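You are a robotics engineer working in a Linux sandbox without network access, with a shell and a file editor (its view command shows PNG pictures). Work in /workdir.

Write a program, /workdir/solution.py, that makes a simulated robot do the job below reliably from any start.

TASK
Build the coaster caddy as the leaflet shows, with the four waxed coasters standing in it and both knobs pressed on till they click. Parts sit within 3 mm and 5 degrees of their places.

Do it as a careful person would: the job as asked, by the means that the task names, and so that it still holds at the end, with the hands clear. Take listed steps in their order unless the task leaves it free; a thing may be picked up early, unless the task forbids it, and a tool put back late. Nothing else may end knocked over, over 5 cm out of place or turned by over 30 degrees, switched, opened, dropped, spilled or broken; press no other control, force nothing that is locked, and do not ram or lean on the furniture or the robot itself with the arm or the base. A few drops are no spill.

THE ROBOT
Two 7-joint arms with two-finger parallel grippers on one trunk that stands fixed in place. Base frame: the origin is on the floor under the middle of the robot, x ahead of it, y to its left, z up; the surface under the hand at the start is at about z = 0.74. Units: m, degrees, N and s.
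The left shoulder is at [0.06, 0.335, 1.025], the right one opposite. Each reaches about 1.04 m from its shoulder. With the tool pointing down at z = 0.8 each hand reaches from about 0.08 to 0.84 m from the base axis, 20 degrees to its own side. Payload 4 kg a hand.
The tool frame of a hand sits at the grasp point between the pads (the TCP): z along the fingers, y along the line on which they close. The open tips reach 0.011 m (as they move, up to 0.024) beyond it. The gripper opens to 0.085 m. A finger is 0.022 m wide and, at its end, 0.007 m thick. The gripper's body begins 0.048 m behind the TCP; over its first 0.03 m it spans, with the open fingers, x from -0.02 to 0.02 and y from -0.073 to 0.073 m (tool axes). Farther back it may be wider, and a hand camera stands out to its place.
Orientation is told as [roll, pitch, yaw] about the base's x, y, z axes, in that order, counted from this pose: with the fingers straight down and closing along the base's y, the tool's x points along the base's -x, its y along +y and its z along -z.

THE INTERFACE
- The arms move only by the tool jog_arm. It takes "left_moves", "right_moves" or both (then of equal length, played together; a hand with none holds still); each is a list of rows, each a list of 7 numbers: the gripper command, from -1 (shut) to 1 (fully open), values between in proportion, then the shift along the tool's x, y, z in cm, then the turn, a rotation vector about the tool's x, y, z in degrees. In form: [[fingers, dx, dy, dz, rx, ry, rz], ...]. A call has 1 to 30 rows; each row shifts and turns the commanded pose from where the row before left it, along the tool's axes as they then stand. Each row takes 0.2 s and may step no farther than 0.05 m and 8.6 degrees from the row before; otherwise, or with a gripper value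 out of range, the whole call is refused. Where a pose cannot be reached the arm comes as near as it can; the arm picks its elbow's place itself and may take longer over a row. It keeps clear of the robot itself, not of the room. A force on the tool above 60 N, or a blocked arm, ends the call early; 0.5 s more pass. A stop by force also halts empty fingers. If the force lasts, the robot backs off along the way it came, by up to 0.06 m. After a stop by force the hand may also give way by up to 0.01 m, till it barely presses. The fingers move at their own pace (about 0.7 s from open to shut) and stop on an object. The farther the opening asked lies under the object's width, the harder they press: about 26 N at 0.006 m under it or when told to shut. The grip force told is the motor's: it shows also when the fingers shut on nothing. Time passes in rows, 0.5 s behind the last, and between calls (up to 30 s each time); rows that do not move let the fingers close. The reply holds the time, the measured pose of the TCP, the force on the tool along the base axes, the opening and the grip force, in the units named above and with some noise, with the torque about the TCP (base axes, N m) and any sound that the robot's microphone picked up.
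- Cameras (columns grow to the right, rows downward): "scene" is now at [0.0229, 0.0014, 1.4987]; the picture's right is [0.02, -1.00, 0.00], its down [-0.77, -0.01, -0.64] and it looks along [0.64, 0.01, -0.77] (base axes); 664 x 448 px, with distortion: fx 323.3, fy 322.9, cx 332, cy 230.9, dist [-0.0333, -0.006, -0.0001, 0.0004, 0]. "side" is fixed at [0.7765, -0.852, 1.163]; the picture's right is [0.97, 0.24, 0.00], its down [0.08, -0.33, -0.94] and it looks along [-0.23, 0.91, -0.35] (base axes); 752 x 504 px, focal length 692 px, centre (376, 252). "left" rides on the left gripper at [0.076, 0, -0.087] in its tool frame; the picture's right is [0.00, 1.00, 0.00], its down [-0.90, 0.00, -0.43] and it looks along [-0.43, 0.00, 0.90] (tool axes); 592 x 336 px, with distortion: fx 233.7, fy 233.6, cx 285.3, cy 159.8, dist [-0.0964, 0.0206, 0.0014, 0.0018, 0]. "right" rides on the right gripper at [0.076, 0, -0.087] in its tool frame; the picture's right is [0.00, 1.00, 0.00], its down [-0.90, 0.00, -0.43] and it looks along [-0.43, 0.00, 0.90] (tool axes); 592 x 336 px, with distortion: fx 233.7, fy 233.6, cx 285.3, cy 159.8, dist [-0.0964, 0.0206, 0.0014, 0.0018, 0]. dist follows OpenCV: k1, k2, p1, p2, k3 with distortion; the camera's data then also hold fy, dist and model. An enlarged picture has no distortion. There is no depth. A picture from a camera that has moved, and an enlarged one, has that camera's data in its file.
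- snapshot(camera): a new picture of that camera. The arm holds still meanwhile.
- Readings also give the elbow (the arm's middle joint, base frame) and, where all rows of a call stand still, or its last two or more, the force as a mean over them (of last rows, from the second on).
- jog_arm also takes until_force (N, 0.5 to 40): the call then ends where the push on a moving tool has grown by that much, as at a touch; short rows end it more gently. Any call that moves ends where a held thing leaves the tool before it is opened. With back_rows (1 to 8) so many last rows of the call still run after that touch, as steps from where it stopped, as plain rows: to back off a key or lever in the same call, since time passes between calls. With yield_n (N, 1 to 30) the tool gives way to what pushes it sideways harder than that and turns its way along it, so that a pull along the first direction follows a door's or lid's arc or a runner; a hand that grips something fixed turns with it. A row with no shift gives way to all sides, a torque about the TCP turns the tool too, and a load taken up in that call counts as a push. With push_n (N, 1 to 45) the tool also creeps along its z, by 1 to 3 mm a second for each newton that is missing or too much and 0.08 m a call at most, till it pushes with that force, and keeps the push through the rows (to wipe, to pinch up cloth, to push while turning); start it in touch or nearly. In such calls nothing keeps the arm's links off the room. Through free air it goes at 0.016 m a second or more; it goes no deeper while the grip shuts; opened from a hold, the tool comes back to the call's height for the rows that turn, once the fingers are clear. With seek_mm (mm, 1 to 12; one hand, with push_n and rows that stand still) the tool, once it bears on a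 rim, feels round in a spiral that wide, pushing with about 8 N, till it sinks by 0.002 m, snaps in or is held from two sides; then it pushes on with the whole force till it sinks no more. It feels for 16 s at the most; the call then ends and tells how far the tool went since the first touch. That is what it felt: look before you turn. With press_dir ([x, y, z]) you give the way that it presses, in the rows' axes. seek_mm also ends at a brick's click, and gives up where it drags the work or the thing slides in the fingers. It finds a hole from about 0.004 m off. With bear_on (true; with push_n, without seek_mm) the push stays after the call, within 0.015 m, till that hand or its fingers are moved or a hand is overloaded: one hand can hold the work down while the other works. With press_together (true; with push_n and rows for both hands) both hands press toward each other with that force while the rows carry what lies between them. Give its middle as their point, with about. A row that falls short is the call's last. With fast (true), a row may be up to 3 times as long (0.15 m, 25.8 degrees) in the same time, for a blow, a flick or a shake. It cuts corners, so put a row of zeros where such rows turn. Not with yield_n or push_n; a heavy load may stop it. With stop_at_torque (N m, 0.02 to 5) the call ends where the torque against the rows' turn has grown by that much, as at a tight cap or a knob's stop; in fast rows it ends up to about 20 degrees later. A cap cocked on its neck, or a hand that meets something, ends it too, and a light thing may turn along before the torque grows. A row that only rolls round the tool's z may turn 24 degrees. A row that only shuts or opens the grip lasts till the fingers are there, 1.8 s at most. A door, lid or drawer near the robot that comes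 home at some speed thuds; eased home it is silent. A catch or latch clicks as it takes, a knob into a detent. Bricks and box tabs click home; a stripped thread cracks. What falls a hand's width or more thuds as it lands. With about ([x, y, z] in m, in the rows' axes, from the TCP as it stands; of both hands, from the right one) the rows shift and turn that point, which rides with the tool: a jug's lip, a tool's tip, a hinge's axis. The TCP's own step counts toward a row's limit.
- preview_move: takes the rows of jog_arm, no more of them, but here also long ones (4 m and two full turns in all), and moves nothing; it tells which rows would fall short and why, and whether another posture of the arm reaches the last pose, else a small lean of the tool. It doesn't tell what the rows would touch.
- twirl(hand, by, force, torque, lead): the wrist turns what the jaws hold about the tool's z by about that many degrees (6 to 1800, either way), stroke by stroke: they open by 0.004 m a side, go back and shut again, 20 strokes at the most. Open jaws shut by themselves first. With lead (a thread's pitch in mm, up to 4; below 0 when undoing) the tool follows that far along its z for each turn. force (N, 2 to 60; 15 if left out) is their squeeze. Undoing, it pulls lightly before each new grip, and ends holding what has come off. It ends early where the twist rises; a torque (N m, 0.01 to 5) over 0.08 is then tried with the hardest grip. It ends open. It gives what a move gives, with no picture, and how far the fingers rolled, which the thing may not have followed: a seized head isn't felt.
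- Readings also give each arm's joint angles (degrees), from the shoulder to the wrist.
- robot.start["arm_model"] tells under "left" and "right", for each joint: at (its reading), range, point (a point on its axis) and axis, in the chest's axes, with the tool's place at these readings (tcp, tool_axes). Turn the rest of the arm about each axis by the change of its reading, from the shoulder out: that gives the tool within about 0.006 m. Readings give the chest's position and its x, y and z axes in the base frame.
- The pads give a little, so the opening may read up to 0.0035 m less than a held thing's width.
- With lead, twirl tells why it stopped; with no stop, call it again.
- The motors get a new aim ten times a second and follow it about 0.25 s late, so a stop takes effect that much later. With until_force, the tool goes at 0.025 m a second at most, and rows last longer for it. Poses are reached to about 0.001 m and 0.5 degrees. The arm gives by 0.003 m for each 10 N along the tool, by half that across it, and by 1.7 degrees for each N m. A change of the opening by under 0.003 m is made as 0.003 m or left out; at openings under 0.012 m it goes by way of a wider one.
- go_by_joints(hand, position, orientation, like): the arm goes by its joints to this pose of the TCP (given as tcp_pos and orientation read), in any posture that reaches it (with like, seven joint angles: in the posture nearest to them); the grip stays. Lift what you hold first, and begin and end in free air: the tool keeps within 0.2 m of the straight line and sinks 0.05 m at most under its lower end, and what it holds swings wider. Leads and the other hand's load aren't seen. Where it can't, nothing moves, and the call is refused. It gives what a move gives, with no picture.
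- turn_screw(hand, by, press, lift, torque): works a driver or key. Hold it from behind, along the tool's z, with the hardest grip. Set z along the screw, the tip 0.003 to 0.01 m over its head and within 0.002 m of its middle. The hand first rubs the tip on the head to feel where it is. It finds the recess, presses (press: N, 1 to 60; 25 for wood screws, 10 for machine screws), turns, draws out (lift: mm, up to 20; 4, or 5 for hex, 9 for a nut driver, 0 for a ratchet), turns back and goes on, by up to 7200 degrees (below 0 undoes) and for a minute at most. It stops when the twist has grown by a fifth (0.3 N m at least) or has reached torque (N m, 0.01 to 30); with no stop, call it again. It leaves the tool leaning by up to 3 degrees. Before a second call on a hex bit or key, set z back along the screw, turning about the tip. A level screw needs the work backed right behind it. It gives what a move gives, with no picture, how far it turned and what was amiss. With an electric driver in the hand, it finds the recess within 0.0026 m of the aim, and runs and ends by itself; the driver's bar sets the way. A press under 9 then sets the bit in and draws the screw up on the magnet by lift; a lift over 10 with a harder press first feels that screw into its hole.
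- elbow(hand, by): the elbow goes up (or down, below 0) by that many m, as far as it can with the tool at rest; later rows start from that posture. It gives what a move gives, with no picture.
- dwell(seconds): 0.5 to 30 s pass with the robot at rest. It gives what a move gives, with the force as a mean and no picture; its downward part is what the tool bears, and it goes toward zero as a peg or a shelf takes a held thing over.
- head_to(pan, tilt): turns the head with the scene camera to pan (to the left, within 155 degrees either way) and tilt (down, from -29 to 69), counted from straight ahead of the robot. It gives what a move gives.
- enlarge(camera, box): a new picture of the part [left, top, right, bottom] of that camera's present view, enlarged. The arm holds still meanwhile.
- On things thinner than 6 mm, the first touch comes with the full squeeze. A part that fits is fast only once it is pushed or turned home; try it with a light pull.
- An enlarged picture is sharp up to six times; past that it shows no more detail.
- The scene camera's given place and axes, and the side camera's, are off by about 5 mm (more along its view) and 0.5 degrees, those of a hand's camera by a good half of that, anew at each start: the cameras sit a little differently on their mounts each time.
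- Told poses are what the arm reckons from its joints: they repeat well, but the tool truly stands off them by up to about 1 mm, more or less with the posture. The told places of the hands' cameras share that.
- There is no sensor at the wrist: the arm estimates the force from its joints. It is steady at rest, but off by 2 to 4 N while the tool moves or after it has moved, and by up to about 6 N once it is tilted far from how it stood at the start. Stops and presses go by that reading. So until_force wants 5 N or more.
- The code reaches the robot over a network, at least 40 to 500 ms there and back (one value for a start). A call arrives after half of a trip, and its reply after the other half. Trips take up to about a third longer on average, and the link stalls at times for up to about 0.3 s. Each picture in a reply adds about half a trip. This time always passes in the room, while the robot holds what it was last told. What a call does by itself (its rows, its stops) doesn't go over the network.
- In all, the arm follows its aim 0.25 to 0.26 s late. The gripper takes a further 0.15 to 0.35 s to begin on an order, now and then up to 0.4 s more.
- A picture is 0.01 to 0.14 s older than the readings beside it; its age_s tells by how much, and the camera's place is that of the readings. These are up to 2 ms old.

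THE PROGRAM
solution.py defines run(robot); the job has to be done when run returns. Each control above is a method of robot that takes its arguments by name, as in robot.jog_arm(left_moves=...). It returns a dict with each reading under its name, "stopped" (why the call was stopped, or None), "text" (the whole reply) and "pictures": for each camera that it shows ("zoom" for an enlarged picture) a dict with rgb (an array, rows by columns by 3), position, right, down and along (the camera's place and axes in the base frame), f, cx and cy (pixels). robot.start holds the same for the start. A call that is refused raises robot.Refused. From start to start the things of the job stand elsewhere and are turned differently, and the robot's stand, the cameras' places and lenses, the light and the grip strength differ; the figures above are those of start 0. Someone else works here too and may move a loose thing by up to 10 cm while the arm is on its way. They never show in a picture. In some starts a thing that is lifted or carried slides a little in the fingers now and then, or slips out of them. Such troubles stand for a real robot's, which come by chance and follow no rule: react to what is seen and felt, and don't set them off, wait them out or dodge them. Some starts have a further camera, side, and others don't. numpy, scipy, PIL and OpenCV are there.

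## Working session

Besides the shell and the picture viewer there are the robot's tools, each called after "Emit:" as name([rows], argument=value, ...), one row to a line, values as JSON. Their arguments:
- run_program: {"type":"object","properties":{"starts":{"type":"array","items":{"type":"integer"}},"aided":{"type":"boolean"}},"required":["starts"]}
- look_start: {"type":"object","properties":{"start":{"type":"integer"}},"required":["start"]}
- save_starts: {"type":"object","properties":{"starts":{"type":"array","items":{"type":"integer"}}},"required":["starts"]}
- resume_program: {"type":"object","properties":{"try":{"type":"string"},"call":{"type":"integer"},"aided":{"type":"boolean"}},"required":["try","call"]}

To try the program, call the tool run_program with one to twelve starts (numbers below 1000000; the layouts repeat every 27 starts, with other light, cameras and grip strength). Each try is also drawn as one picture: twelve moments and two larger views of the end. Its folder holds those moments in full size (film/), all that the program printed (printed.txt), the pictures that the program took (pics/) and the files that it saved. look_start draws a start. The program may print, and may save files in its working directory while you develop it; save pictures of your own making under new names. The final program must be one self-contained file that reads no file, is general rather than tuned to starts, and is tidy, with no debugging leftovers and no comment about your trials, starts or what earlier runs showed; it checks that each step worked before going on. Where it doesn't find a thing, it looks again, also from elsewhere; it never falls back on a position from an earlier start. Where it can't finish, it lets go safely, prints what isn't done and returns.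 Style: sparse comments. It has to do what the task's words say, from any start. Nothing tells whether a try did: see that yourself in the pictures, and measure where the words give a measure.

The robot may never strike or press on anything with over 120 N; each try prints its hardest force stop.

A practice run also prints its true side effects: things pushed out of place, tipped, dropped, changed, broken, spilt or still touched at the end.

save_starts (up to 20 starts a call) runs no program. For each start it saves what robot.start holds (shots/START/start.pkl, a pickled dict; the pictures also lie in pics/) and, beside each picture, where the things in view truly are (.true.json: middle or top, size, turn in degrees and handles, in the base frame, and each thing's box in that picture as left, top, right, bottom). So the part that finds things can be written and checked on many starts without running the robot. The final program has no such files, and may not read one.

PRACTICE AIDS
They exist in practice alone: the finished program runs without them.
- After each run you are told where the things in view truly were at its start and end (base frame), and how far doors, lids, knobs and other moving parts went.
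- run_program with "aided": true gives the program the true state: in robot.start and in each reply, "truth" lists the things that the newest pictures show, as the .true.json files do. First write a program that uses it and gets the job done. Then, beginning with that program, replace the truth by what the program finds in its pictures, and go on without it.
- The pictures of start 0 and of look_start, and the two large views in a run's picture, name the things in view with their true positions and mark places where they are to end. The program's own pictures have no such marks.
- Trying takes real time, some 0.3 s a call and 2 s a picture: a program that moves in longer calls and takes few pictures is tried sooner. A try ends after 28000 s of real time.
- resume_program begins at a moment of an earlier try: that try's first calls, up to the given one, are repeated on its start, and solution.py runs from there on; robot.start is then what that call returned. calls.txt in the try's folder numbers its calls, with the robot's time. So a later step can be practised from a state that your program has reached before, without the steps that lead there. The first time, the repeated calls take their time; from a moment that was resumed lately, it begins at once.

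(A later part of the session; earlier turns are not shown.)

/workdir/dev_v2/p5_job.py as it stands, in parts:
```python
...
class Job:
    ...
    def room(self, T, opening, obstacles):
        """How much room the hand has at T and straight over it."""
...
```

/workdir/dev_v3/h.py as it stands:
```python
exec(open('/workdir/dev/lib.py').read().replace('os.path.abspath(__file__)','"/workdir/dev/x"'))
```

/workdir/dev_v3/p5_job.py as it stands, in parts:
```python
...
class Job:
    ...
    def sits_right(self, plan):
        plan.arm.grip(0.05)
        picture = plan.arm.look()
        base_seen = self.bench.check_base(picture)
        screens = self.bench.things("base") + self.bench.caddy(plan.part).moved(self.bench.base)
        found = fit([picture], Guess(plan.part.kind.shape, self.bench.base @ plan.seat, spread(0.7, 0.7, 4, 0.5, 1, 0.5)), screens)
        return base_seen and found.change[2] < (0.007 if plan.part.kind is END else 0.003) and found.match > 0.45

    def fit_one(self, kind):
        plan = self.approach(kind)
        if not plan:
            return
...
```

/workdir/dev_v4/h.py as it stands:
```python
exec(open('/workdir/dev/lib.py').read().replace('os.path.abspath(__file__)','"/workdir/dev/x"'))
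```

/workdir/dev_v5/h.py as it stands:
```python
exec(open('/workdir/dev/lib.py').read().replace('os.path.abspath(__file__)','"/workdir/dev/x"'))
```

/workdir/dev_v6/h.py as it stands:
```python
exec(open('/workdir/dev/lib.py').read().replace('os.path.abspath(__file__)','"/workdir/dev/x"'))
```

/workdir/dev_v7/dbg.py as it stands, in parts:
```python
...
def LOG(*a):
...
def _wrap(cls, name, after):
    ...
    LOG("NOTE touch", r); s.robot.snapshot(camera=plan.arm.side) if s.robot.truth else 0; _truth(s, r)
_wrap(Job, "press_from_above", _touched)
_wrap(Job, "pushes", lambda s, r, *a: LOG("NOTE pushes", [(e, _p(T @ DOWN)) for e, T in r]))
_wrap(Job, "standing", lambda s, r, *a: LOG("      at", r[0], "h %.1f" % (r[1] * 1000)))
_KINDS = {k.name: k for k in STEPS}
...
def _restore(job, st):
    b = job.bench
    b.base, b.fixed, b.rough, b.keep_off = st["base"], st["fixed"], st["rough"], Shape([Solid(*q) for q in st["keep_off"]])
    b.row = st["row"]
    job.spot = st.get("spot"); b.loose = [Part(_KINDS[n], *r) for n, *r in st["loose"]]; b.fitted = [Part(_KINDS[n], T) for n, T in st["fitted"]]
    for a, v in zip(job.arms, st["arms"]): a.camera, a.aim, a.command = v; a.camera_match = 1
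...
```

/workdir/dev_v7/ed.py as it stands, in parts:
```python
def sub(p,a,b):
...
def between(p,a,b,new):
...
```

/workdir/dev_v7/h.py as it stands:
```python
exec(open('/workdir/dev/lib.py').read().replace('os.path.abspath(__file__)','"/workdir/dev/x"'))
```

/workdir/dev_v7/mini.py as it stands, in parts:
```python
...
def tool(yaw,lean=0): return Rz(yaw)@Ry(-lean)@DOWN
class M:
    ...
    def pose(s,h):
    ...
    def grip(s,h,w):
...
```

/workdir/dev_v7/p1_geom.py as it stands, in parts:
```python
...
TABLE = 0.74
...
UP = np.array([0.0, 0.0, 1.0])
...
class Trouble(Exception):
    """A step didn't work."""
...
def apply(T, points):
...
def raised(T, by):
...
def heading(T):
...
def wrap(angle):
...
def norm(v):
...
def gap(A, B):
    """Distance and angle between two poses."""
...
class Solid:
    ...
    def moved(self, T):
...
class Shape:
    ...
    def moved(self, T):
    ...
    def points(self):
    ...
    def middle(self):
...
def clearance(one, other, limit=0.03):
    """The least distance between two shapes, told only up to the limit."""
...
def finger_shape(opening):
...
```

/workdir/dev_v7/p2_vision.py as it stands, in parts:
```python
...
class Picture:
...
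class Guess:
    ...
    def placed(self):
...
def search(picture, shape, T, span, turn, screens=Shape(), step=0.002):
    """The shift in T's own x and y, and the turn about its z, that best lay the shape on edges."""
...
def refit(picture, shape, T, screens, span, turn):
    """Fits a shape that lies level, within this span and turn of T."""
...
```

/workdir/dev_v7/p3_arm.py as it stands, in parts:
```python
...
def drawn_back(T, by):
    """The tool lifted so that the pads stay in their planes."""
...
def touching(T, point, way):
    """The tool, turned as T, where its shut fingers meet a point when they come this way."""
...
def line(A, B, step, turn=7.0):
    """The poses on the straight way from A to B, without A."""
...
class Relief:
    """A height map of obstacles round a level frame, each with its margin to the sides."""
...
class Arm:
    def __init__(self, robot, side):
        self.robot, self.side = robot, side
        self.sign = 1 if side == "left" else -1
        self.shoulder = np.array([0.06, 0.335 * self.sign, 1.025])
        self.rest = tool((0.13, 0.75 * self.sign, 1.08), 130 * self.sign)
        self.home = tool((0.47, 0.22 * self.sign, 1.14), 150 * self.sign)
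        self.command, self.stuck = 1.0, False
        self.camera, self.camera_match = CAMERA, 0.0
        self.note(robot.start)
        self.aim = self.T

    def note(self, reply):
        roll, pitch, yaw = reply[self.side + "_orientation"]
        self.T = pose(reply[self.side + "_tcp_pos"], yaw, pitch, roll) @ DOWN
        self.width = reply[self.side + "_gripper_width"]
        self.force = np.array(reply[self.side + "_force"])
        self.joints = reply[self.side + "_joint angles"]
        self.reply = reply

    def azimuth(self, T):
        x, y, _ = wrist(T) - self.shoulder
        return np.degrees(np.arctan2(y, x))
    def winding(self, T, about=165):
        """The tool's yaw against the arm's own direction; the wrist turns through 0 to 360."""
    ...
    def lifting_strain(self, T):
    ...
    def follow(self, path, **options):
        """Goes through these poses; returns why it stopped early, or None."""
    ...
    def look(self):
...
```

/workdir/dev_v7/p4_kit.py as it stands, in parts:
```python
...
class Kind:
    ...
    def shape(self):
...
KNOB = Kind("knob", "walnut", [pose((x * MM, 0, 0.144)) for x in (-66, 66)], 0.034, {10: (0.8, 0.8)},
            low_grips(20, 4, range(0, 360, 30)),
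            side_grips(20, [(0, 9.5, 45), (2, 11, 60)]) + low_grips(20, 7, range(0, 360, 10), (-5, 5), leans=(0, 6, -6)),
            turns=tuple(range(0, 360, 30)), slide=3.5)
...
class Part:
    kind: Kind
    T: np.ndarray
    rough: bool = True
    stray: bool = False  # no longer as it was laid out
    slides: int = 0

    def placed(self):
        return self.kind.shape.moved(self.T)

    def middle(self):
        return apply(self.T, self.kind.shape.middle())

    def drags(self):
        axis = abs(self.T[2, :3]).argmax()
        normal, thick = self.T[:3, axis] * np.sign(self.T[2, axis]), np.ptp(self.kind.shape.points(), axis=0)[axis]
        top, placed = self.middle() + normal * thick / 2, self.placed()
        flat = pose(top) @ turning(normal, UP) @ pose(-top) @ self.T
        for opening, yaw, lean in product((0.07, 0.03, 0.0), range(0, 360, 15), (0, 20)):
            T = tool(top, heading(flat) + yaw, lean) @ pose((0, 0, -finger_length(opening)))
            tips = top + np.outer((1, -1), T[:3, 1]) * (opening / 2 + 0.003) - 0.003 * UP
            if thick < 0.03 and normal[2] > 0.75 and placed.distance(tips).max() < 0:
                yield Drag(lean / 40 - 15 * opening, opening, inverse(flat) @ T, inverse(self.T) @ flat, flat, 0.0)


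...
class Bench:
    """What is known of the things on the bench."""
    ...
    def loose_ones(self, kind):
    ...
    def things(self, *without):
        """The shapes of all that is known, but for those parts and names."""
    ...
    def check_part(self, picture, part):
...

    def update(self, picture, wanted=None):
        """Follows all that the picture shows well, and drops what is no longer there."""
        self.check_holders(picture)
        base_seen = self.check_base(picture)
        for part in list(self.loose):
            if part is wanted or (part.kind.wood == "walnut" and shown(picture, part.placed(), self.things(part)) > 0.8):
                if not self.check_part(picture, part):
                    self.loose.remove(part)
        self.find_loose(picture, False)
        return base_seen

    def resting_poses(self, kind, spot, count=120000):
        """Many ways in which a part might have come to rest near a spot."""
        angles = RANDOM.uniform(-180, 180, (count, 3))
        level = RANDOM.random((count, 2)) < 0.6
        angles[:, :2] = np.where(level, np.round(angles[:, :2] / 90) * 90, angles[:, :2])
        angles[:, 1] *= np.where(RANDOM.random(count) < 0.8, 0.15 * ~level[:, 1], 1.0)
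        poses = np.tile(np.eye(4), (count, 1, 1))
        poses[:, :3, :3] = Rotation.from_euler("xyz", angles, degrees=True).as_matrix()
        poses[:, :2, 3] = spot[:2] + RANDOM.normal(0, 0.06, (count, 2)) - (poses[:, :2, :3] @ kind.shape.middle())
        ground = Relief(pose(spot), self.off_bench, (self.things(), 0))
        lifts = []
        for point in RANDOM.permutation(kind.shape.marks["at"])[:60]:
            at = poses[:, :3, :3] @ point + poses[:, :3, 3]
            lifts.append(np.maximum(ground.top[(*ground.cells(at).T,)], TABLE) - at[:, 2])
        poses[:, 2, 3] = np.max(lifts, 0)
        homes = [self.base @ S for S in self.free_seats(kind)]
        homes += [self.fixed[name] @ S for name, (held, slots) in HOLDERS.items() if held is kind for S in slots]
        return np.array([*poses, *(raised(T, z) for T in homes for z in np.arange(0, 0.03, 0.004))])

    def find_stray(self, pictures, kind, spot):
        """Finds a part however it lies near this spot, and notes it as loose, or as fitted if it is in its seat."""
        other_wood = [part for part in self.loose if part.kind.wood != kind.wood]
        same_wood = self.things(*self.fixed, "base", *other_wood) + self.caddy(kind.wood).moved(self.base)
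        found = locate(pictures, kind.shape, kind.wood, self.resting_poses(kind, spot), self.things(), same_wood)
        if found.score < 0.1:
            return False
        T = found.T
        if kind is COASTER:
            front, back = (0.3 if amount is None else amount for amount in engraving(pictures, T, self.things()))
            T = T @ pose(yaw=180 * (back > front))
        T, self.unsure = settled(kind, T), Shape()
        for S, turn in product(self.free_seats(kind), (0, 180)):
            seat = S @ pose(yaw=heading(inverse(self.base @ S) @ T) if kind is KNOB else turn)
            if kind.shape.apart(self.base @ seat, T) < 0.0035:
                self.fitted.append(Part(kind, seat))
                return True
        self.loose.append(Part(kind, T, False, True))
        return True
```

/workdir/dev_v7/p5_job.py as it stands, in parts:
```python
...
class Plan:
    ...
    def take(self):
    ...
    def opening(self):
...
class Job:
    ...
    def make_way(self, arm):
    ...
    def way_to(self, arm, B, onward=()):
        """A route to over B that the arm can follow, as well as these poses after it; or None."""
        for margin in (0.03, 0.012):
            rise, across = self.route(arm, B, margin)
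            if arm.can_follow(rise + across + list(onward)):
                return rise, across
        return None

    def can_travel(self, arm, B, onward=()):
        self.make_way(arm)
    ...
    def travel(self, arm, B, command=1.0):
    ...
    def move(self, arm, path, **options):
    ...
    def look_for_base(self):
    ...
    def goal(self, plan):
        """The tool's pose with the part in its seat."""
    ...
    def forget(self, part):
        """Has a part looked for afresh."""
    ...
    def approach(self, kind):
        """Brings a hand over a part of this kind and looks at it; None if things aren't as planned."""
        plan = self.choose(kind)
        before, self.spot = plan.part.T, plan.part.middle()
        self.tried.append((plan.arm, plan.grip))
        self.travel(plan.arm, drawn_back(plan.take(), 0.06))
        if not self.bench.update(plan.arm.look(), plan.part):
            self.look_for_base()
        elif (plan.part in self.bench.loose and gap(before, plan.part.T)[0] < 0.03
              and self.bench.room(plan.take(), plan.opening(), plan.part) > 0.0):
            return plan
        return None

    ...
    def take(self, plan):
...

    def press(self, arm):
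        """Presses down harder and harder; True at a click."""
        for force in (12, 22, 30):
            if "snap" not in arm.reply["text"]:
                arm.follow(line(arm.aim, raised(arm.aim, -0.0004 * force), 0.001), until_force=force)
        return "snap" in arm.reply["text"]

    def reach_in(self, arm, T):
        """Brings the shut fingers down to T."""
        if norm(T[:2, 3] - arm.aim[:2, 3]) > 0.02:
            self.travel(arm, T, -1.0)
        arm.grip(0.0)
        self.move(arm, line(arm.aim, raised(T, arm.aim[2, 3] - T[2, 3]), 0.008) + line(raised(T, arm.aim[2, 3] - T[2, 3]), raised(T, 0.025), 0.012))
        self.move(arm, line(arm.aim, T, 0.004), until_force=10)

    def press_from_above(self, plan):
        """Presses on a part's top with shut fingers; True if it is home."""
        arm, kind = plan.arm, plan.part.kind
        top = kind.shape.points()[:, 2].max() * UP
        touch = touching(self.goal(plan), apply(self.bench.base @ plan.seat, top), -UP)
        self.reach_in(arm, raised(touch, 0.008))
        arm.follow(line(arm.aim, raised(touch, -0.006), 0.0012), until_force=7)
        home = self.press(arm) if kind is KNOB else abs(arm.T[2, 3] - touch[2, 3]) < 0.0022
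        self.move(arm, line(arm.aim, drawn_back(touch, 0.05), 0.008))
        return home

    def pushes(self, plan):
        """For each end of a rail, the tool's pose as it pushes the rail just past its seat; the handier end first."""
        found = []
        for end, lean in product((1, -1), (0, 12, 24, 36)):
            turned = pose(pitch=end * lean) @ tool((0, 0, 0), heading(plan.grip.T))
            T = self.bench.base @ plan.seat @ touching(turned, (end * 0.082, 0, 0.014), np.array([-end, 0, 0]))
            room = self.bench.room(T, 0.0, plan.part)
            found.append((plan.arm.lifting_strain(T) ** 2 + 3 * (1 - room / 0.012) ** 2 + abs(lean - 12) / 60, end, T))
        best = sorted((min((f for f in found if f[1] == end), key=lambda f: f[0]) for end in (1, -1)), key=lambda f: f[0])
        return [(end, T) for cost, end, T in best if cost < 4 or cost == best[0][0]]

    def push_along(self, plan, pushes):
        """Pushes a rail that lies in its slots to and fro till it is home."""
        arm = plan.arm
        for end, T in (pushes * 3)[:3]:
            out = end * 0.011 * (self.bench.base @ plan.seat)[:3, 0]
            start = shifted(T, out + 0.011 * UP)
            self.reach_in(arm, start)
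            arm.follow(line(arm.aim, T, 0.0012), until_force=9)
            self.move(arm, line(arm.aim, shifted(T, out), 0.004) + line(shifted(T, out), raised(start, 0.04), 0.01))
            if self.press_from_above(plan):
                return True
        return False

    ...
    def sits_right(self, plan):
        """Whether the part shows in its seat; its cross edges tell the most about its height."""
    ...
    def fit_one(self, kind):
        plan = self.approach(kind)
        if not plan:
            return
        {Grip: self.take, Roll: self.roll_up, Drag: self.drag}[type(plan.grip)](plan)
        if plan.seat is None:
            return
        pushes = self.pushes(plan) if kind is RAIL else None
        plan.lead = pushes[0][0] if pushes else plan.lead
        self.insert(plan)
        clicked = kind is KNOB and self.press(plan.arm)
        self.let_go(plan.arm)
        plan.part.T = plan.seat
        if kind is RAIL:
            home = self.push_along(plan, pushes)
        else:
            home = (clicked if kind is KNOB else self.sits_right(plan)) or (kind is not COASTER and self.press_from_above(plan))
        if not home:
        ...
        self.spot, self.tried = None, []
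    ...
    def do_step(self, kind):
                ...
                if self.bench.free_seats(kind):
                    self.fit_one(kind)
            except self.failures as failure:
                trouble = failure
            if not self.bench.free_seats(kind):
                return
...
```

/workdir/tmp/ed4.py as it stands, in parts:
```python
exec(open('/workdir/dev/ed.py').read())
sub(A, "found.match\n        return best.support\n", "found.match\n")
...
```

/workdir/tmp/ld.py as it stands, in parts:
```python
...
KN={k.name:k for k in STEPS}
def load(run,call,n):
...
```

```bash
cd /workdir; ls runs/047_start84; tail -5 runs/047_start84/printed.txt | cut -c1-600; tail -3 runs/047_start84/log.txt | cut -c1-1200
```

```text
calls.txt
film
film.png
log.txt
p006.pkl
p012.pkl
p017.pkl
p021.pkl
p028.pkl
p034.pkl
p039.pkl
p043.pkl
p050.pkl
p056.pkl
p061.pkl
p064.pkl
p068.pkl
p095.pkl
p100.pkl
p106.pkl
p133.pkl
p138.pkl
p149.pkl
p155.pkl
p161.pkl
p167.pkl
p173.pkl
p178.pkl
p185.pkl
p192.pkl
p198.pkl
p205.pkl
p211.pkl
p216.pkl
p221.pkl
p233.pkl
p238.pkl
p242.pkl
p251.pkl
p261.pkl
p266.pkl
p269.pkl
p273.pkl
p282.pkl
p288.pkl
p293.pkl
p298.pkl
p307.pkl
p316.pkl
p321.pkl
p325.pkl
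p329.pkl
p338.pkl
p345.pkl
p351.pkl
p356.pkl
p363.pkl
p369.pkl
p374.pkl
p378.pkl
p394.pkl
p399.pkl
p404.pkl
pics
printed.txt
s006.pkl
s028.pkl
s050.pkl
s089.pkl
s127.pkl
s167.pkl
s205.pkl
s227.pkl
s251.pkl
s282.pkl
s307.pkl
s338.pkl
s363.pkl
s385.pkl
solution.py
 908   #421 t821 r 1  [0.5924, -0.0214, 0.991] [-0.6, 0.6, -18.3] F [-0.9, 1.1, 1.3] w 0.0 J [ 32  46   5  46  -3  88 134]  
 912   #422 t828 r 26  [0.1294, -0.7486, 1.0817] [-0.1, 0.0, -130.0] F [0.0, 1.3, 2.5] w 0.0851 J [-41  21  58  83 -18  86 149]  
 912 end
```

```bash
cd /workdir && sed -n 545,558p runs/026_start15/log.txt | cut -c1-230; echo; for f in runs/04[27]*/log.txt; do grep -B3 -A1 "heard: snap" $f | grep -v " at \[" | awk '{ if ($0 ~ /^--/) {print ""; next}; match($0,/\[[-0-9., ]+\] \[/); p=substr($0,RSTART+1,RLENGTH-4); split(p,a,", "); match($0,/F \[[-0-9., ]+\]/); f=substr($0,RSTART+3,RLENGTH-4); split(f,b,", "); printf "%s/%s/%.0f%s  ", a[3], b[3], sqrt(b[1]^2+b[2]^2), ($0 ~ /snap/ ? "*" : "") } END {print ""}'; done | head -60
```

```text
 583     held [ 1 ] weight 8.59
 583     fit sight sup 1.00 m 0.92 n 16 chg [ 0.   -0.09  0.    0.03  0.   -0.  ] (379.7 -222.9 967.4 | [-179.7   12.     4.4])
 583     fit check_base sup 0.91 m 0.74 n 402 chg [-0.84 -0.49 -0.07 -0.15  0.05  0.09] (440.5 -219.0 759.9 | [-0.2  0.1  0.1])
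 583       HELD true-believed [ 0.8 -0.3 -0.2] tilt 1
 585   #317 t673 r 10 {'until_force': 7} [0.3788, -0.224, 0.9452] [0.2, -12.1, -175.7] F [0.0, 0.8, 1.2] w 0.02 J [ 58  27  59 106 -22  74  14]  
 585       at [-0.6 -0.1] h 12.0
 588   #318 t676 r 19 {'until_force': 7} [0.3794, -0.2239, 0.9345] [0.2, -12.1, -175.7] F [-0.4, 1.2, 0.6] w 0.02 J [ 57  28  59 107 -24  72  15] STOP stopped in row 16 (right hand): F
 588       at [-0.05 -0.35] h 1.3
 589   #319 t678 r 5 {'until_force': 12} [0.3794, -0.2239, 0.9342] [0.1, -12.0, -175.7] F [-0.5, 0.4, 9.4] w 0.02 J [ 57  28  59 107 -24  72  15]  
 592   #320 t681 r 9 {'until_force': 22} [0.38, -0.2236, 0.9289] [0.1, -11.6, -175.7] F [-1.0, -0.4, 20.9] w 0.02 J [ 57  28  58 108 -24  71  16]  heard: snap
 594   #321 t683 r 2  [0.3799, -0.2236, 0.9301] [0.1, -11.6, -175.7] F [0.0, 1.1, -0.4] w 0.032 J [ 57  28  58 108 -24  71  15]  heard: pop
 595   #322 t686 r 9  [0.3786, -0.2238, 0.991] [0.0, -12.0, -175.7] F [-0.7, 0.3, -0.8] w 0.032 J [ 59  22  60 101 -19  80  10]  
 596   #323 t686 r 1  [0.3785, -0.2239, 0.9905] [0.0, -12.1, -175.7] F [-0.6, 0.3, -0.7] w 0.032 J [ 59  23  60 101 -19  80  10]  
 598   #324 t692 r 18  [0.1308, -0.75, 1.0797] [0.1, 0.2, -130.0] F [0.7, -1.5, -0.1] w 0.0851 J [-41  21  59  83 -18  86 149]  

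0.9343/7.6/1  0.931/16.0/1  0.928/29.3/3*  0.9282/-0.2/1  
0.9588/2.4/1  0.9531/2.5/1  0.953/8.3/1  0.9515/17.0/3*  0.9884/-1.1/1  
0.9333/3.0/4  0.9331/8.6/4  0.932/16.4/2*  0.932/-0.1/3  
0.9336/7.1/3  0.9332/12.0/2  0.9321/20.2/3*  0.9321/1.1/4  
0.9333/0.5/1  0.9331/7.4/1  0.9297/15.0/2*  0.9298/-0.9/1  
0.9574/2.2/1  0.9508/2.7/0  0.9505/10.7/1  0.9495/22.1/3*  0.9876/0.9/0  
0.9331/-0.1/1  0.9328/8.2/2  0.9282/17.4/3*  0.9283/-0.6/1  
0.933/0.8/1  0.9328/8.0/1  0.9289/16.5/1*  0.9289/-1.6/2  
0.9333/0.3/0  0.9331/8.8/1  0.9312/19.8/3*  0.9311/-0.3/1  
0.9348/0.3/2  0.9345/9.6/1  0.9305/19.2/0*  0.9307/-1.4/2  
0.9328/1.8/1  0.9326/8.8/1  0.9306/18.5/3*  0.9307/0.6/2  
0.9335/7.6/2  0.9324/13.2/2*  0.9325/-0.9/1  
0.9338/0.3/1  0.9336/7.9/0  0.9322/17.7/1*  0.9323/-0.4/1  
0.9348/1.7/1  0.9346/6.5/0  0.9331/16.0/2*  0.9329/-0.6/0  
0.9342/0.7/1  0.934/8.2/1  0.9327/20.4/2*  0.9329/-1.2/2  
0.9345/-1.1/2  0.9345/-0.9/1  0.9331/17.8/1*  0.9332/-1.3/1  
0.9337/1.4/1  0.9334/11.3/1  0.9293/21.2/2*  0.9294/1.3/1  
0.9351/1.5/2  0.9348/9.8/1  0.9321/18.9/1*  0.9324/0.5/1  
0.9344/9.2/1  0.9323/16.8/1  0.9289/26.3/5*  0.9285/3.1/0  
0.9337/9.2/2  0.9302/15.7/2  0.9287/28.5/5*  0.9284/2.0/1  
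0.9338/1.3/0  0.9335/10.7/2  0.9321/24.6/3*  0.9323/-0.2/0  
0.9342/1.5/3  0.934/8.4/3  0.9329/17.9/4*  0.9331/-0.5/3  

0.9337/1.9/1  0.9335/10.7/2  0.9322/22.8/3*  0.9321/0.1/1  
0.9349/1.1/2  0.9347/8.7/3  0.9334/19.2/4*  0.9336/0.0/1  
0.9311/-0.9/2  0.9306/9.8/1  0.9281/24.2/4*  0.9281/-1.5/1  
0.9347/-0.3/1  0.9345/8.4/2  0.93/17.0/2*  0.9301/-0.8/1  
0.9345/1.2/1  0.9342/6.7/2  0.9325/16.0/4*  0.9325/0.3/1  
0.935/5.8/4  0.9349/14.2/5  0.9304/23.3/7*  0.9306/-0.2/2  
0.9577/0.9/1  0.9514/1.3/1  0.9511/9.2/3  0.9496/21.1/6*  0.9884/-1.1/3  
0.9571/0.9/2  0.9515/1.9/2  0.9512/8.3/1  0.9498/17.6/1*  0.9882/-0.8/2  
0.933/11.5/1  0.9287/17.5/0  0.9282/35.8/3*  0.9277/3.7/1  
0.9329/10.7/2  0.9292/16.0/2  0.9279/31.7/1*  0.9281/2.1/3  
0.933/1.7/1  0.9328/8.2/1  0.9312/19.8/1*  0.9313/-0.7/4  
0.9338/0.8/3  0.9336/8.3/1  0.9323/20.5/1*  0.9324/0.6/2  
0.9576/1.3/3  0.9511/2.0/3  0.9509/8.7/4  0.9497/17.5/5*  0.9883/-1.3/3  
0.9572/0.1/3  0.9512/0.6/2  0.951/6.8/3  0.9496/15.7/4*  0.9876/-0.9/3  
0.933/0.3/1  0.9328/7.7/2  0.9312/16.0/2*  0.9313/1.4/1  
0.9353/1.9/1  0.9352/8.7/2  0.934/14.5/2*  0.934/0.7/2  
0.9328/0.9/1  0.9325/8.4/1  0.9312/20.8/2*  0.9314/-0.4/2  
0.9328/0.1/2  0.9326/6.8/1  0.9315/17.6/2*  0.9316/-1.6/2  
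0.9347/3.0/1  0.9344/7.0/1  0.9327/15.5/2*  0.9327/0.6/2  
0.9336/8.8/2  0.9288/14.2/5  0.9274/31.4/6*  0.9281/0.3/2  
0.9579/2.3/2  0.9512/2.3/2  0.951/8.7/1  0.9497/17.9/2*  0.9875/0.4/2  
0.933/9.6/2  0.9294/16.6/2  0.9279/31.3/0*  0.9281/2.1/3  
0.9342/2.5/3  0.9337/10.4/1  0.9295/17.9/1*  0.9293/2.2/3  
```

```bash
cd /workdir && sed -n 47,76p runs/047_start77/log.txt | cut -c1-250; ls runs/047_start77/pics | head -20
```

```text
  76 PLAN end piece Grip right cost 0.40 part (484.5 -286.4 760.0 | [0.  0.  0.1]) grip (0.0 0.0 123.0 | [  0.   0. 180.]) rock 0 seat (66.0 0.0 0.0 | [ 0.  0. 90.]) 0
  76   #29 preview every row is in reach
  77   #30 t56 r 1  [0.3943, -0.0703, 0.9538] [0.0, 0.1, -92.2] F [2.5, 0.3, -0.2] w 0.0505 J [ 21  23 -23  98  10  61  40]  
  80   #31 t60 r 13  [0.4844, -0.2864, 0.9581] [0.0, 0.1, -179.9] F [2.6, 0.5, -0.6] w 0.0853 J [ 6 21  1 98  0 61 -5]  
  84   #33 snapshot right
  84     fit check_base sup 0.89 m 0.70 n 636 chg [ 0.71 -1.25 -0.58 -0.03 -0.22  0.28] (460.7 -73.9 759.4 | [-0.  -0.2  0.3])
  84     fit check_part sup 0.94 m 0.81 n 105 chg [ 0.78 -0.26  0.5   0.   -0.   -0.03] (485.3 -286.6 760.5 | [ 0. -0. -0.])
  84     fit check_part sup 0.94 m 0.81 n 105 chg [ 0.78 -0.26  0.5   0.   -0.   -0.03] (485.3 -286.6 760.5 | [ 0. -0. -0.])
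  84     fit check_part sup 0.96 m 0.65 n 26 chg [ 5.16 -3.58 -0.59 -0.01  0.03  0.  ] (323.8 -262.6 739.4 | [-0.  0. -0.])
  84     fit check_part sup 1.00 m 0.68 n 26 chg [-0.43  0.36 -0.51 -0.01  0.03  0.  ] (324.2 -262.7 739.5 | [-0.  0. -0.])
  84     fit check_part sup 1.00 m 0.78 n 24 chg [ 0.43 -0.64 -0.48 -0.03  0.04 -0.  ] (491.8 -357.5 739.5 | [-0.  0. -0.])
  84     fit check_part sup 1.00 m 0.78 n 24 chg [-1.55 -0.62 -0.47 -0.03  0.04 -0.  ] (491.8 -357.5 739.5 | [-0.  0. -0.])
  86   #34 t63 r 4  [0.4855, -0.2864, 0.9589] [0.0, -0.1, -179.8] F [1.5, -0.6, -0.6] w 0.0275 J [ 6 21  1 97  0 62 -5]  
  90   #35 t67 r 16 {'until_force': 10} [0.4853, -0.2864, 0.8831] [0.0, -0.2, -179.8] F [0.3, -1.4, -1.1] w 0.0275 J [  6  27   1 104   0  49  -5]  
  93   #36 t69 r 2  [0.4853, -0.2864, 0.8834] [0.0, -0.1, -179.8] F [0.5, -1.6, -0.8] w 0.012 J [  6  27   1 104   0  49  -5]  
  95   #38 snapshot right
 105   #39 t77 r 27  [0.5262, -0.0855, 0.9151] [0.0, -0.1, -91.9] F [1.0, -1.1, -0.9] w 0.012 J [ 15  38 -21  80  14  64  49]  
 107   #40 t78 r 1  [0.527, -0.0762, 0.9153] [0.0, -0.1, -91.9] F [1.5, -1.0, -0.8] w 0.012 J [ 16  38 -21  79  14  65  49]  
 109   #41 t78 r 1 {'until_force': 9} [0.5272, -0.0753, 0.9138] [0.1, -0.1, -91.6] F [2.9, -0.6, -1.2] w 0.012 J [ 16  38 -21  79  15  65  49]  
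 112   #43 snapshot right
 112     SLIDE [ 0 ] weight 6.83
 112 TROUBLE the end piece slid in the fingers
 112       HELD true-believed [-21.5  -1.1 -17.2] tilt 21 rel [-74.9 -22.2 -17.2]
 118   #44 preview every row is in reach
 125   #45 t87 r 20  [0.3784, -0.2513, 0.9153] [0.0, 0.0, -91.0] F [1.1, -0.1, -1.9] w 0.012 J [ -6  15 -24 118   8  48  67]  
 128   #46 t90 r 26 {'until_force': 12} [0.3785, -0.2508, 0.8996] [-0.1, 0.0, -91.0] F [0.9, -1.2, 0.1] w 0.012 J [ -6  16 -24 120   9  46  65] STOP stopped in row 12 (right hand): F
 131   #47 t92 r 2  [0.3784, -0.2508, 0.8996] [0.0, 0.0, -91.0] F [0.9, -1.0, -0.4] w 0.024 J [ -6  16 -24 120   9  46  65]  
 133   #48 t94 r 9  [0.3778, -0.2512, 0.9697] [0.0, 0.0, -90.9] F [0.2, -1.2, -1.6] w 0.024 J [ -8   9 -25 112   5  59  70]  
 133 STATE at call 48
 135   #49 preview every row is in reach
000_left.json
000_left.png
000_right.json
000_right.png
000_scene.json
000_scene.png
000_side.json
000_side.png
005_scene.json
005_scene.png
006_zoom.json
006_zoom.png
014_right.json
014_right.png
020_right.json
020_right.png
025_right.json
025_right.png
034_right.json
034_right.png
```

```bash
cd /workdir && cat tmp/ld.py; sed -n 120,175p dev/dbg.py; cat dev/drop.py; cat dev/resume.sh; cat mk.sh
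```

```text
exec(open('/workdir/dev/h.py').read())
class Rb:
    Refused=KeyError
    def preview_move(s,**k): return {'text':''}
KN={k.name:k for k in STEPS}
def load(run,call,n):
    r=Rb(); r.start=pickle.load(open(f'/workdir/shots/{n%27}/start.pkl','rb'))
    job=Job(r); b=job.bench
    st=pickle.load(open(f'/workdir/runs/{run}/s{call:03d}.pkl','rb'))
    b.base, b.fixed, b.rough, b.keep_off = st["base"], st["fixed"], st["rough"], Shape([Solid(*q) for q in st["keep_off"]])
    b.row = st["row"]
    job.spot = st.get("spot"); b.loose = [Part(KN[n], *r) for n, *r in st["loose"]]; b.fitted = [Part(KN[n], T) for n, T in st["fitted"]]
    for a in job.arms: a.T=a.aim=a.rest; a.joints=[0]*6+[180-a.winding(a.rest)]
    return job
def P(T): return "(%.1f %.1f %.1f | %s)" % (*(T[:3, 3] * 1000), np.round(Rotation.from_matrix(T[:3, :3]).as_euler("xyz", degrees=True), 1))
_step = Job.do_step
Job.do_step = lambda self, kind: self.bench.free_seats(kind) and _step(self, kind)
_init = Job.__init__
def _init2(self, robot):
    _JOB[0] = self; _init(self, robot)
Job.__init__ = _init2
_tinit = Trouble.__init__
Trouble.__init__ = lambda s, *a: ("couldn't be taken" in a[0] or LOG("TROUBLE", *a), _tinit(s, *a))[1]
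_run = run
def run(robot):
    spy = _Spy(robot)
    _run(spy)
    if _JOB[0].bench.free_seats(KNOB) and spy.truth:
        for cam in ("left", "right", "scene"):
            r = spy.snapshot(camera=cam)
            LOG("FINAL", cam, [(t["name"], t["centre"], t.get("yaw"), t.get("tilt")) for t in r["truth"] if "caddy" in t["name"] or "waxed" in t["name"]])
    LOG("end")

# forced drops
import zlib
_rng = np.random.default_rng(int(time.time() * 1000) % 1000003)
_DROPS = dict(order=None, takes=0, at=None, done=0)
_DROP_P = np.array(globals().get("_DROP_P", [1, 1, 1, 1, 1.6, 1.6, 1.6, 1.6, 0.7, 0.5, 0.5]), float)
_DROPS["order"] = set(_rng.choice(11, globals().get("_DROP_N", 1), False, _DROP_P / _DROP_P.sum()).tolist())
_take0 = Job.take
def _take1(self, plan):
    _take0(self, plan)
    n = len(self.bench.fitted)
    if n in _DROPS["order"] and plan.seat is not None:
        _DROPS["order"].discard(n); _DROPS["at"] = int(_rng.integers(7, 26))
Job.take = _take1
_move0 = Job.move
def _move1(self, arm, path, **options):
    if not self.holding or _DROPS["at"] is None or len(path) < 6:
        return _move0(self, arm, path, **options)
    k = min(_DROPS["at"], len(path) - 2, 25); _DROPS["at"] = None
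    plan = self.holding
    rows = rows_along(arm.aim, path[:k + 2], arm.command)
    for r in rows[k - 1:]: r[0] = 2 * (plan.grip.width + 0.004) / OPEN - 1
    arm.note(arm.robot.jog_arm(**{arm.side + "_moves": rows})); arm.aim = arm.T
    LOG("DROP", plan.part.kind.name, "row", k, "of", len(path), "held", _p(plan.held()))
    arm.width = 0.0; _DROPS["done"] += 1
    self.check_hold()
Job.move = _move1
#!/bin/sh
# resume.sh RUN CALL [extra file]: dev build that takes up the state saved at that call
cd /workdir; cat dev/p[0-9]_*.py dev/dbg.py > solution.py
python3 - $1 $2 >> solution.py <<'P'
import sys,base64
d=base64.b64encode(open('/workdir/runs/%s/s%03d.pkl'%(sys.argv[1],int(sys.argv[2])),'rb').read()).decode()
print('import base64\n_ST = pickle.loads(base64.b64decode("%s"))\n_N[0] = %d\nJob.survey = lambda self: _restore(self, _ST)'%(d,int(sys.argv[2])))
P
[ -n "$3" ] && cat $3 >> solution.py
python3 -m py_compile solution.py
#!/bin/sh
# ./mk.sh [final]
cd /workdir
if [ "$1" = final ]; then cat dev/p[0-9]_*.py > solution.py; else cat dev/p[0-9]_*.py dev/dbg.py > solution.py; fi
python3 -m py_compile solution.py && wc -l solution.py
```

```bash
cd /workdir && cat > tmp/lie.py <<'E'
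exec(open('/workdir/tmp/ld.py').read())
import glob,re,sys,time
def bench_of(st):
    b=Bench(); b.base,b.fixed,b.rough,b.row=st['base'],st['fixed'],st['rough'],st['row']
    b.loose=[Part(KN[n],T,r) for n,T,r in st['loose']]; b.fitted=[Part(KN[n],T) for n,T in st['fitted']]
    return b
for log in sorted(glob.glob('runs/04[27]*/log.txt'))+sorted(glob.glob('runs/03*/log.txt')):
    L=open(log).read().split('\n'); d=log[:-8]
    for i,l in enumerate(L):
        m=re.search(r'PLAN knob .*part \(([-\d.]+) ([-\d.]+) ([-\d.]+) \|',l)
        if not m: continue
        at=np.array([float(v) for v in m.groups()])/1000
        n=next((int(re.search(r'#(\d+) snapshot',k).group(1)) for k in L[i:i+15] if 'snapshot' in k),None)
        if n is None: continue
        st=pickle.load(open(f'{d}/p{n:03d}.pkl','rb')); b=bench_of(st)
        side,T,w=[h for h in st['hand'] if h[0]==st['tag']][0]
        pic=Picture(st['data'],st['T'],finger_shape(w).moved(T))
        k=min(b.loose_ones(KNOB),key=lambda p:norm(p.T[:3,3]-at))
        if not b.check_part(pic,k): print(d,n,'gone'); continue
        if k.T[2,2]<0.9: print(d,n,'lying known'); continue
        tr=min([t for t in st['truth'] if 'knob' in t['name']],key=lambda t:norm(t['centre']-k.middle())) if st['truth'] else {}
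        t0=time.time(); screens=b.things(k)
        ways=[k.T]+[k.T@pose((0,0,0.01),yaw,90)@pose((0,0,-0.011)) for yaw in range(0,360,20)]
        g=[refit(pic,KNOB.shape,T,screens,0.006,10) for T in ways]
        best=max(g[1:],key=lambda q:q.match)
        print(d[5:],n,'tilt',tr.get('tilt'),'up %.2f/%.2f lying %.2f/%.2f  %.1fs'%(g[0].support,g[0].match,best.support,best.match,time.time()-t0),flush=True)
E
timeout 560 python3 tmp/lie.py > tmp/lie.txt; awk '$4>20' tmp/lie.txt; awk '$4<=20 {split($6,a,"/"); split($8,b,"/"); print a[2]-b[2], $0}' tmp/lie.txt | sort -n | head -8;  awk '$4<=20 {split($6,a,"/"); print a[1], $0}' tmp/lie.txt | sort -n | head -5; wc -l tmp/lie.txt
```

```text
047_start83 361 tilt 90 up 0.65/0.60 lying 1.00/0.89  0.4s
047_start83 459 tilt 90 up 0.77/0.67 lying 1.00/0.95  0.4s
047_start83 481 tilt 90 up 0.64/0.49 lying 1.00/0.91  0.4s
047_start83 503 tilt 90 up 0.60/0.49 lying 1.00/0.90  0.4s
047_start83 602 tilt 88 up 0.58/0.51 lying 1.00/0.85  0.4s
047_start83 625 tilt 90 up 0.62/0.46 lying 1.00/0.89  0.4s
0 runs/042_start68 266 gone
0.22 047_start75 277 tilt 0 up 1.00/0.79 lying 0.77/0.57  0.3s
0.23 037_start18 438 tilt 0 up 1.00/0.71 lying 0.61/0.48  0.5s
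0.24 042_start71 288 tilt 0 up 1.00/0.77 lying 0.65/0.53  0.4s
0.28 047_start79 277 tilt 0 up 1.00/0.83 lying 0.68/0.55  0.5s
0.28 047_start85 256 tilt 0 up 1.00/0.82 lying 0.68/0.54  0.4s
0.29 042_start71 265 tilt 0 up 1.00/0.77 lying 0.62/0.48  0.4s
0.3 047_start81 294 tilt 0 up 1.00/0.92 lying 0.81/0.62  0.5s
 runs/042_start68 266 gone
1.00 036_start101 303 tilt 0 up 1.00/0.98 lying 0.57/0.53  0.6s
1.00 036_start101 341 tilt 0 up 1.00/0.85 lying 0.62/0.48  0.6s
1.00 037_start18 438 tilt 0 up 1.00/0.71 lying 0.61/0.48  0.5s
1.00 037_start18 463 tilt 0 up 1.00/0.94 lying 0.67/0.52  0.3s
57 tmp/lie.txt
```

```bash
cd /workdir
python3 - <<'E'
exec(open('/workdir/dev/ed.py').read())
sub(A,'''        self.joints = reply[self.side + "_joint angles"]
        self.reply = reply
''','''        self.joints = reply[self.side + "_joint angles"]
        self.reply, text = reply, reply["text"]
        if "snap" in text or "pop" in text:  # a catch takes, or comes undone
            self.clicked = text.rfind("snap") > text.rfind("pop")
''')
sub(A,'''        self.command, self.stuck = 1.0, False
''','''        self.command, self.stuck, self.clicked = 1.0, False, False
''')
sub(K,'''    slides: int = 0
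''','''    slides: int = 0
    clicked: bool = False
''')
sub(K,'''    def update(self, picture, wanted=None):
''','''    def lies_down(self, picture, knob):
        """Whether a knob that has passed for upright fits the picture better on its side."""
        lying = [knob.T @ pose((0, 0, 0.01), yaw, 90) @ pose((0, 0, -0.011)) for yaw in range(0, 360, 20)]
        matches = [refit(picture, knob.kind.shape, T, self.things(knob), 0.006, 10).match for T in [knob.T] + lying]
        return knob.T[2, 2] > 0.9 and np.argmax(matches) > 0

    def update(self, picture, wanted=None):
''')
sub(K,'''ground = Relief(pose(spot), self.off_bench, (self.things(), 0))''','''ground = Relief(pose(spot), self.off_bench, (self.things("leaflet"), 0))''')
sub(K,'''        if found.score < 0.1:
            return False
''','''        borne = found.placed().points()[:, 2].min() < TABLE + 0.01 or clearance(found.placed(), self.things("leaflet")) < 0.008
        if found.score < 0.1 or not borne:  # the leaflet shows such parts too
            return False
''')
between(J,'''        if not self.bench.update(plan.arm.look(), plan.part):''','''        return None

    def come_down''','''        picture = plan.arm.look()
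        if not self.bench.update(picture, plan.part):
            self.look_for_base()
        elif plan.part in self.bench.loose:
            if kind is KNOB and self.bench.lies_down(picture, plan.part):
                self.forget(plan.part)
            elif gap(before, plan.part.T)[0] < 0.03 and self.bench.room(plan.take(), plan.opening(), plan.part) > 0.0:
                return plan
''')
E
grep -n "def approach" -A20 dev/p5_job.py; cat dev/ed.py
```

```text
398:    def approach(self, kind):
399-        """Brings a hand over a part of this kind and looks at it; None if things aren't as planned."""
400-        plan = self.choose(kind)
401-        before, self.spot = plan.part.T, plan.part.middle()
402-        self.tried.append((plan.arm, plan.grip))
403-        self.travel(plan.arm, drawn_back(plan.take(), 0.06))
404-        picture = plan.arm.look()
405-        if not self.bench.update(picture, plan.part):
406-            self.look_for_base()
407-        elif plan.part in self.bench.loose:
408-            if kind is KNOB and self.bench.lies_down(picture, plan.part):
409-                self.forget(plan.part)
410-            elif gap(before, plan.part.T)[0] < 0.03 and self.bench.room(plan.take(), plan.opening(), plan.part) > 0.0:
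411-                return plan
412-        return None
413-
414-    def come_down(self, plan, T):
415-        arm = plan.arm
416-        arm.command = 2 * plan.opening() / OPEN - 1
417-        over = drawn_back(T, min(0.15, arm.T[2, 3] - T[2, 3]))
418-        self.move(arm, line(arm.aim, over, 0.01) + [over] * 3)
def sub(p,a,b):
    s=open(p).read(); assert s.count(a)>=1,(p,a); open(p,'w').write(s.replace(a,b))
def between(p,a,b,new):
    s=open(p).read(); i=s.index(a); j=s.index(b,i); open(p,'w').write(s[:i]+new+s[j:])
G,V,A,K,J,D=['/workdir/dev/'+n+'.py' for n in ('p1_geom','p2_vision','p3_arm','p4_kit','p5_job','dbg')]
```

```bash
cd /workdir && python3 - <<'E'
exec(open('/workdir/dev/ed.py').read())
between(J,'''    def press(self, arm):''','''    def pushes(self, plan):''','''    def reach_in(self, arm, T):
        """Brings the shut fingers down to T."""
        if norm(T[:2, 3] - arm.aim[:2, 3]) > 0.02 or abs(wrap(heading(T) - heading(arm.aim))) > 20:
            self.travel(arm, raised(T, 0.04), -1.0)
        arm.grip(0.0)
        over = raised(T, arm.aim[2, 3] - T[2, 3])
        self.move(arm, line(arm.aim, over, 0.008) + line(over, raised(T, 0.025), 0.012))
        self.move(arm, line(arm.aim, T, 0.004), until_force=10)

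    def feel_top(self, arm, touch):
        """Sets the shut fingers on a part; returns how much higher than at that pose they stand."""
        self.reach_in(arm, raised(touch, 0.008))
        arm.follow(line(arm.aim, raised(touch, -0.006), 0.0012), until_force=7)
        return arm.T[2, 3] - touch[2, 3]

    def press_home(self, plan):
        """Presses lightly on a part's top; True if it is home."""
        top = plan.part.kind.shape.points()[:, 2].max() * UP
        touch = touching(self.goal(plan), apply(self.bench.base @ plan.seat, top), -UP)
        proud = self.feel_top(plan.arm, touch)
        self.move(plan.arm, line(plan.arm.aim, drawn_back(touch, 0.05), 0.008))
        return abs(proud) < 0.0022

    def presser(self, top):
        """The handiest arm to press on a point from above, and its pose there."""
        choices = []
        for arm, turn, lean in product(self.arms, range(0, 360, 30), (0, 12, -12, 24, -24, 36, -36)):
            T = touching(tool(top, heading(arm.aim) + turn, lean), top, -UP)
            cost = arm.lifting_strain(T) ** 2 + gap(arm.T, T)[0] + abs(arm.winding(T) - 180 + arm.joints[6]) / 200 + abs(lean) / 40
            choices.append((cost, arm, T))
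        choices = sorted(choices, key=lambda choice: choice[0])[:15]
        return min(choices, key=lambda choice: choice[0] - 300 * min(self.bench.room(choice[2], 0.0), 0.008))[1:]

    def click(self, knob):
        """Presses a knob that sits on its peg, harder and harder, till it clicks and stays so."""
        self.bench.fitted.remove(knob)
        self.spot = apply(self.bench.base @ knob.T, 0.022 * UP)
        arm, touch = self.presser(self.spot)
        self.make_way(arm)
        arm.clicked = False
        if self.feel_top(arm, touch) > -0.004:
            for force in (22, 30, 38):
                if not arm.clicked:
                    arm.follow(line(arm.aim, raised(arm.aim, -0.0004 * force), 0.001), until_force=force)
        self.move(arm, line(arm.aim, drawn_back(touch, 0.05), 0.008))
        if not arm.clicked:
            raise Trouble("the knob didn't click")
        self.bench.fitted.append(replace(knob, clicked=True))
        self.spot = None

''')
sub(J,"self.press_from_above(plan)","self.press_home(plan)")
sub(J,'''        clicked = kind is KNOB and self.press(plan.arm)
''','')
sub(J,'''(clicked if kind is KNOB else self.sits_right(plan)) or (kind''','''kind is KNOB or self.sits_right(plan) or (kind''')
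sub(J,'''                    self.fit_one(kind)
            except''','''                    self.fit_one(kind)
                for knob in [part for part in self.bench.fitted if part.kind is KNOB and not part.clicked]:
                    self.click(knob)
            except''')
sub(D,'"press_from_above"','"press_home"')
sub(D,'''b.fitted = [Part(_KINDS[n], T) for n, T in st["fitted"]]''','''b.fitted = [Part(_KINDS[n], T, clicked=True) for n, T in st["fitted"]]''')
sub(D,'''_wrap(Job, "pushes",''','''_wrap(Bench, "lies_down", lambda s, r, *a: r and LOG("NOTE lies down"))
_wrap(Job, "feel_top", lambda s, r, *a: LOG("NOTE proud %.1f" % (r * 1000)))
_wrap(Job, "pushes",''')
E
dev/resume.sh 047_start83 290
```

```text
(no output)
```

Emit:
resume_program(try="047_start83", call=290, aided=true)

```text
start 83: the program ran to its end; ended at 2771 s after 1376 calls; force stops 0; side effects: none; picture: runs/048_start83/film.png
truly, at the start (base frame, m): caddy base middle [0.647, 0.034, 0.75], turned 131.0 degrees; waxed coaster middle [0.45, 0.236, 0.792], turned 45.0 degrees; waxed coaster middle [0.482, 0.204, 0.792], turned 45.0 degrees; waxed coaster middle [0.515, 0.171, 0.792], turned 45.0 degrees; waxed coaster middle [0.547, 0.139, 0.792], turned 45.0 degrees; caddy end piece middle [0.783, -0.098, 0.83], turned -45.0 degrees; caddy rail middle [0.43, -0.032, 0.751], turned -39.0 degrees; caddy end piece middle [0.829, -0.143, 0.83], turned -45.0 degrees; caddy rail middle [0.484, -0.001, 0.751], turned -55.0 degrees; caddy handle bar middle [0.612, -0.143, 0.746], turned -71.0 degrees; caddy knob middle [0.736, -0.094, 0.751], turned 158.0 degrees; caddy knob middle [0.894, -0.059, 0.751], turned -170.0 degrees; coaster caddy leaflet middle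 [0.771, 0.196, 0.873], turned -44.0 degrees
truly, at the end (base frame, m): caddy base middle [0.646, 0.032, 0.75], turned 131.0 degrees; waxed coaster middle [0.672, 0.003, 0.793], turned 42.0 degrees; waxed coaster middle [0.654, 0.022, 0.793], turned 41.0 degrees; waxed coaster middle [0.638, 0.042, 0.793], turned 41.0 degrees; waxed coaster middle [0.621, 0.061, 0.793], turned 41.0 degrees; caddy end piece middle [0.603, 0.081, 0.831], turned -49.0 degrees; caddy rail middle [0.688, 0.068, 0.787], turned -49.0 degrees; caddy end piece middle [0.69, -0.018, 0.831], turned -49.0 degrees; caddy rail middle [0.604, -0.004, 0.787], turned -49.0 degrees; caddy handle bar middle [0.647, 0.032, 0.898], turned -49.0 degrees; caddy knob middle [0.736, -0.094, 0.751], turned 158.0 degrees; caddy knob middle [1.041, 0.074, 0.75], turned -157.0 degrees
Stopped: the knob wasn't found. Not fitted: 2 x knob
```

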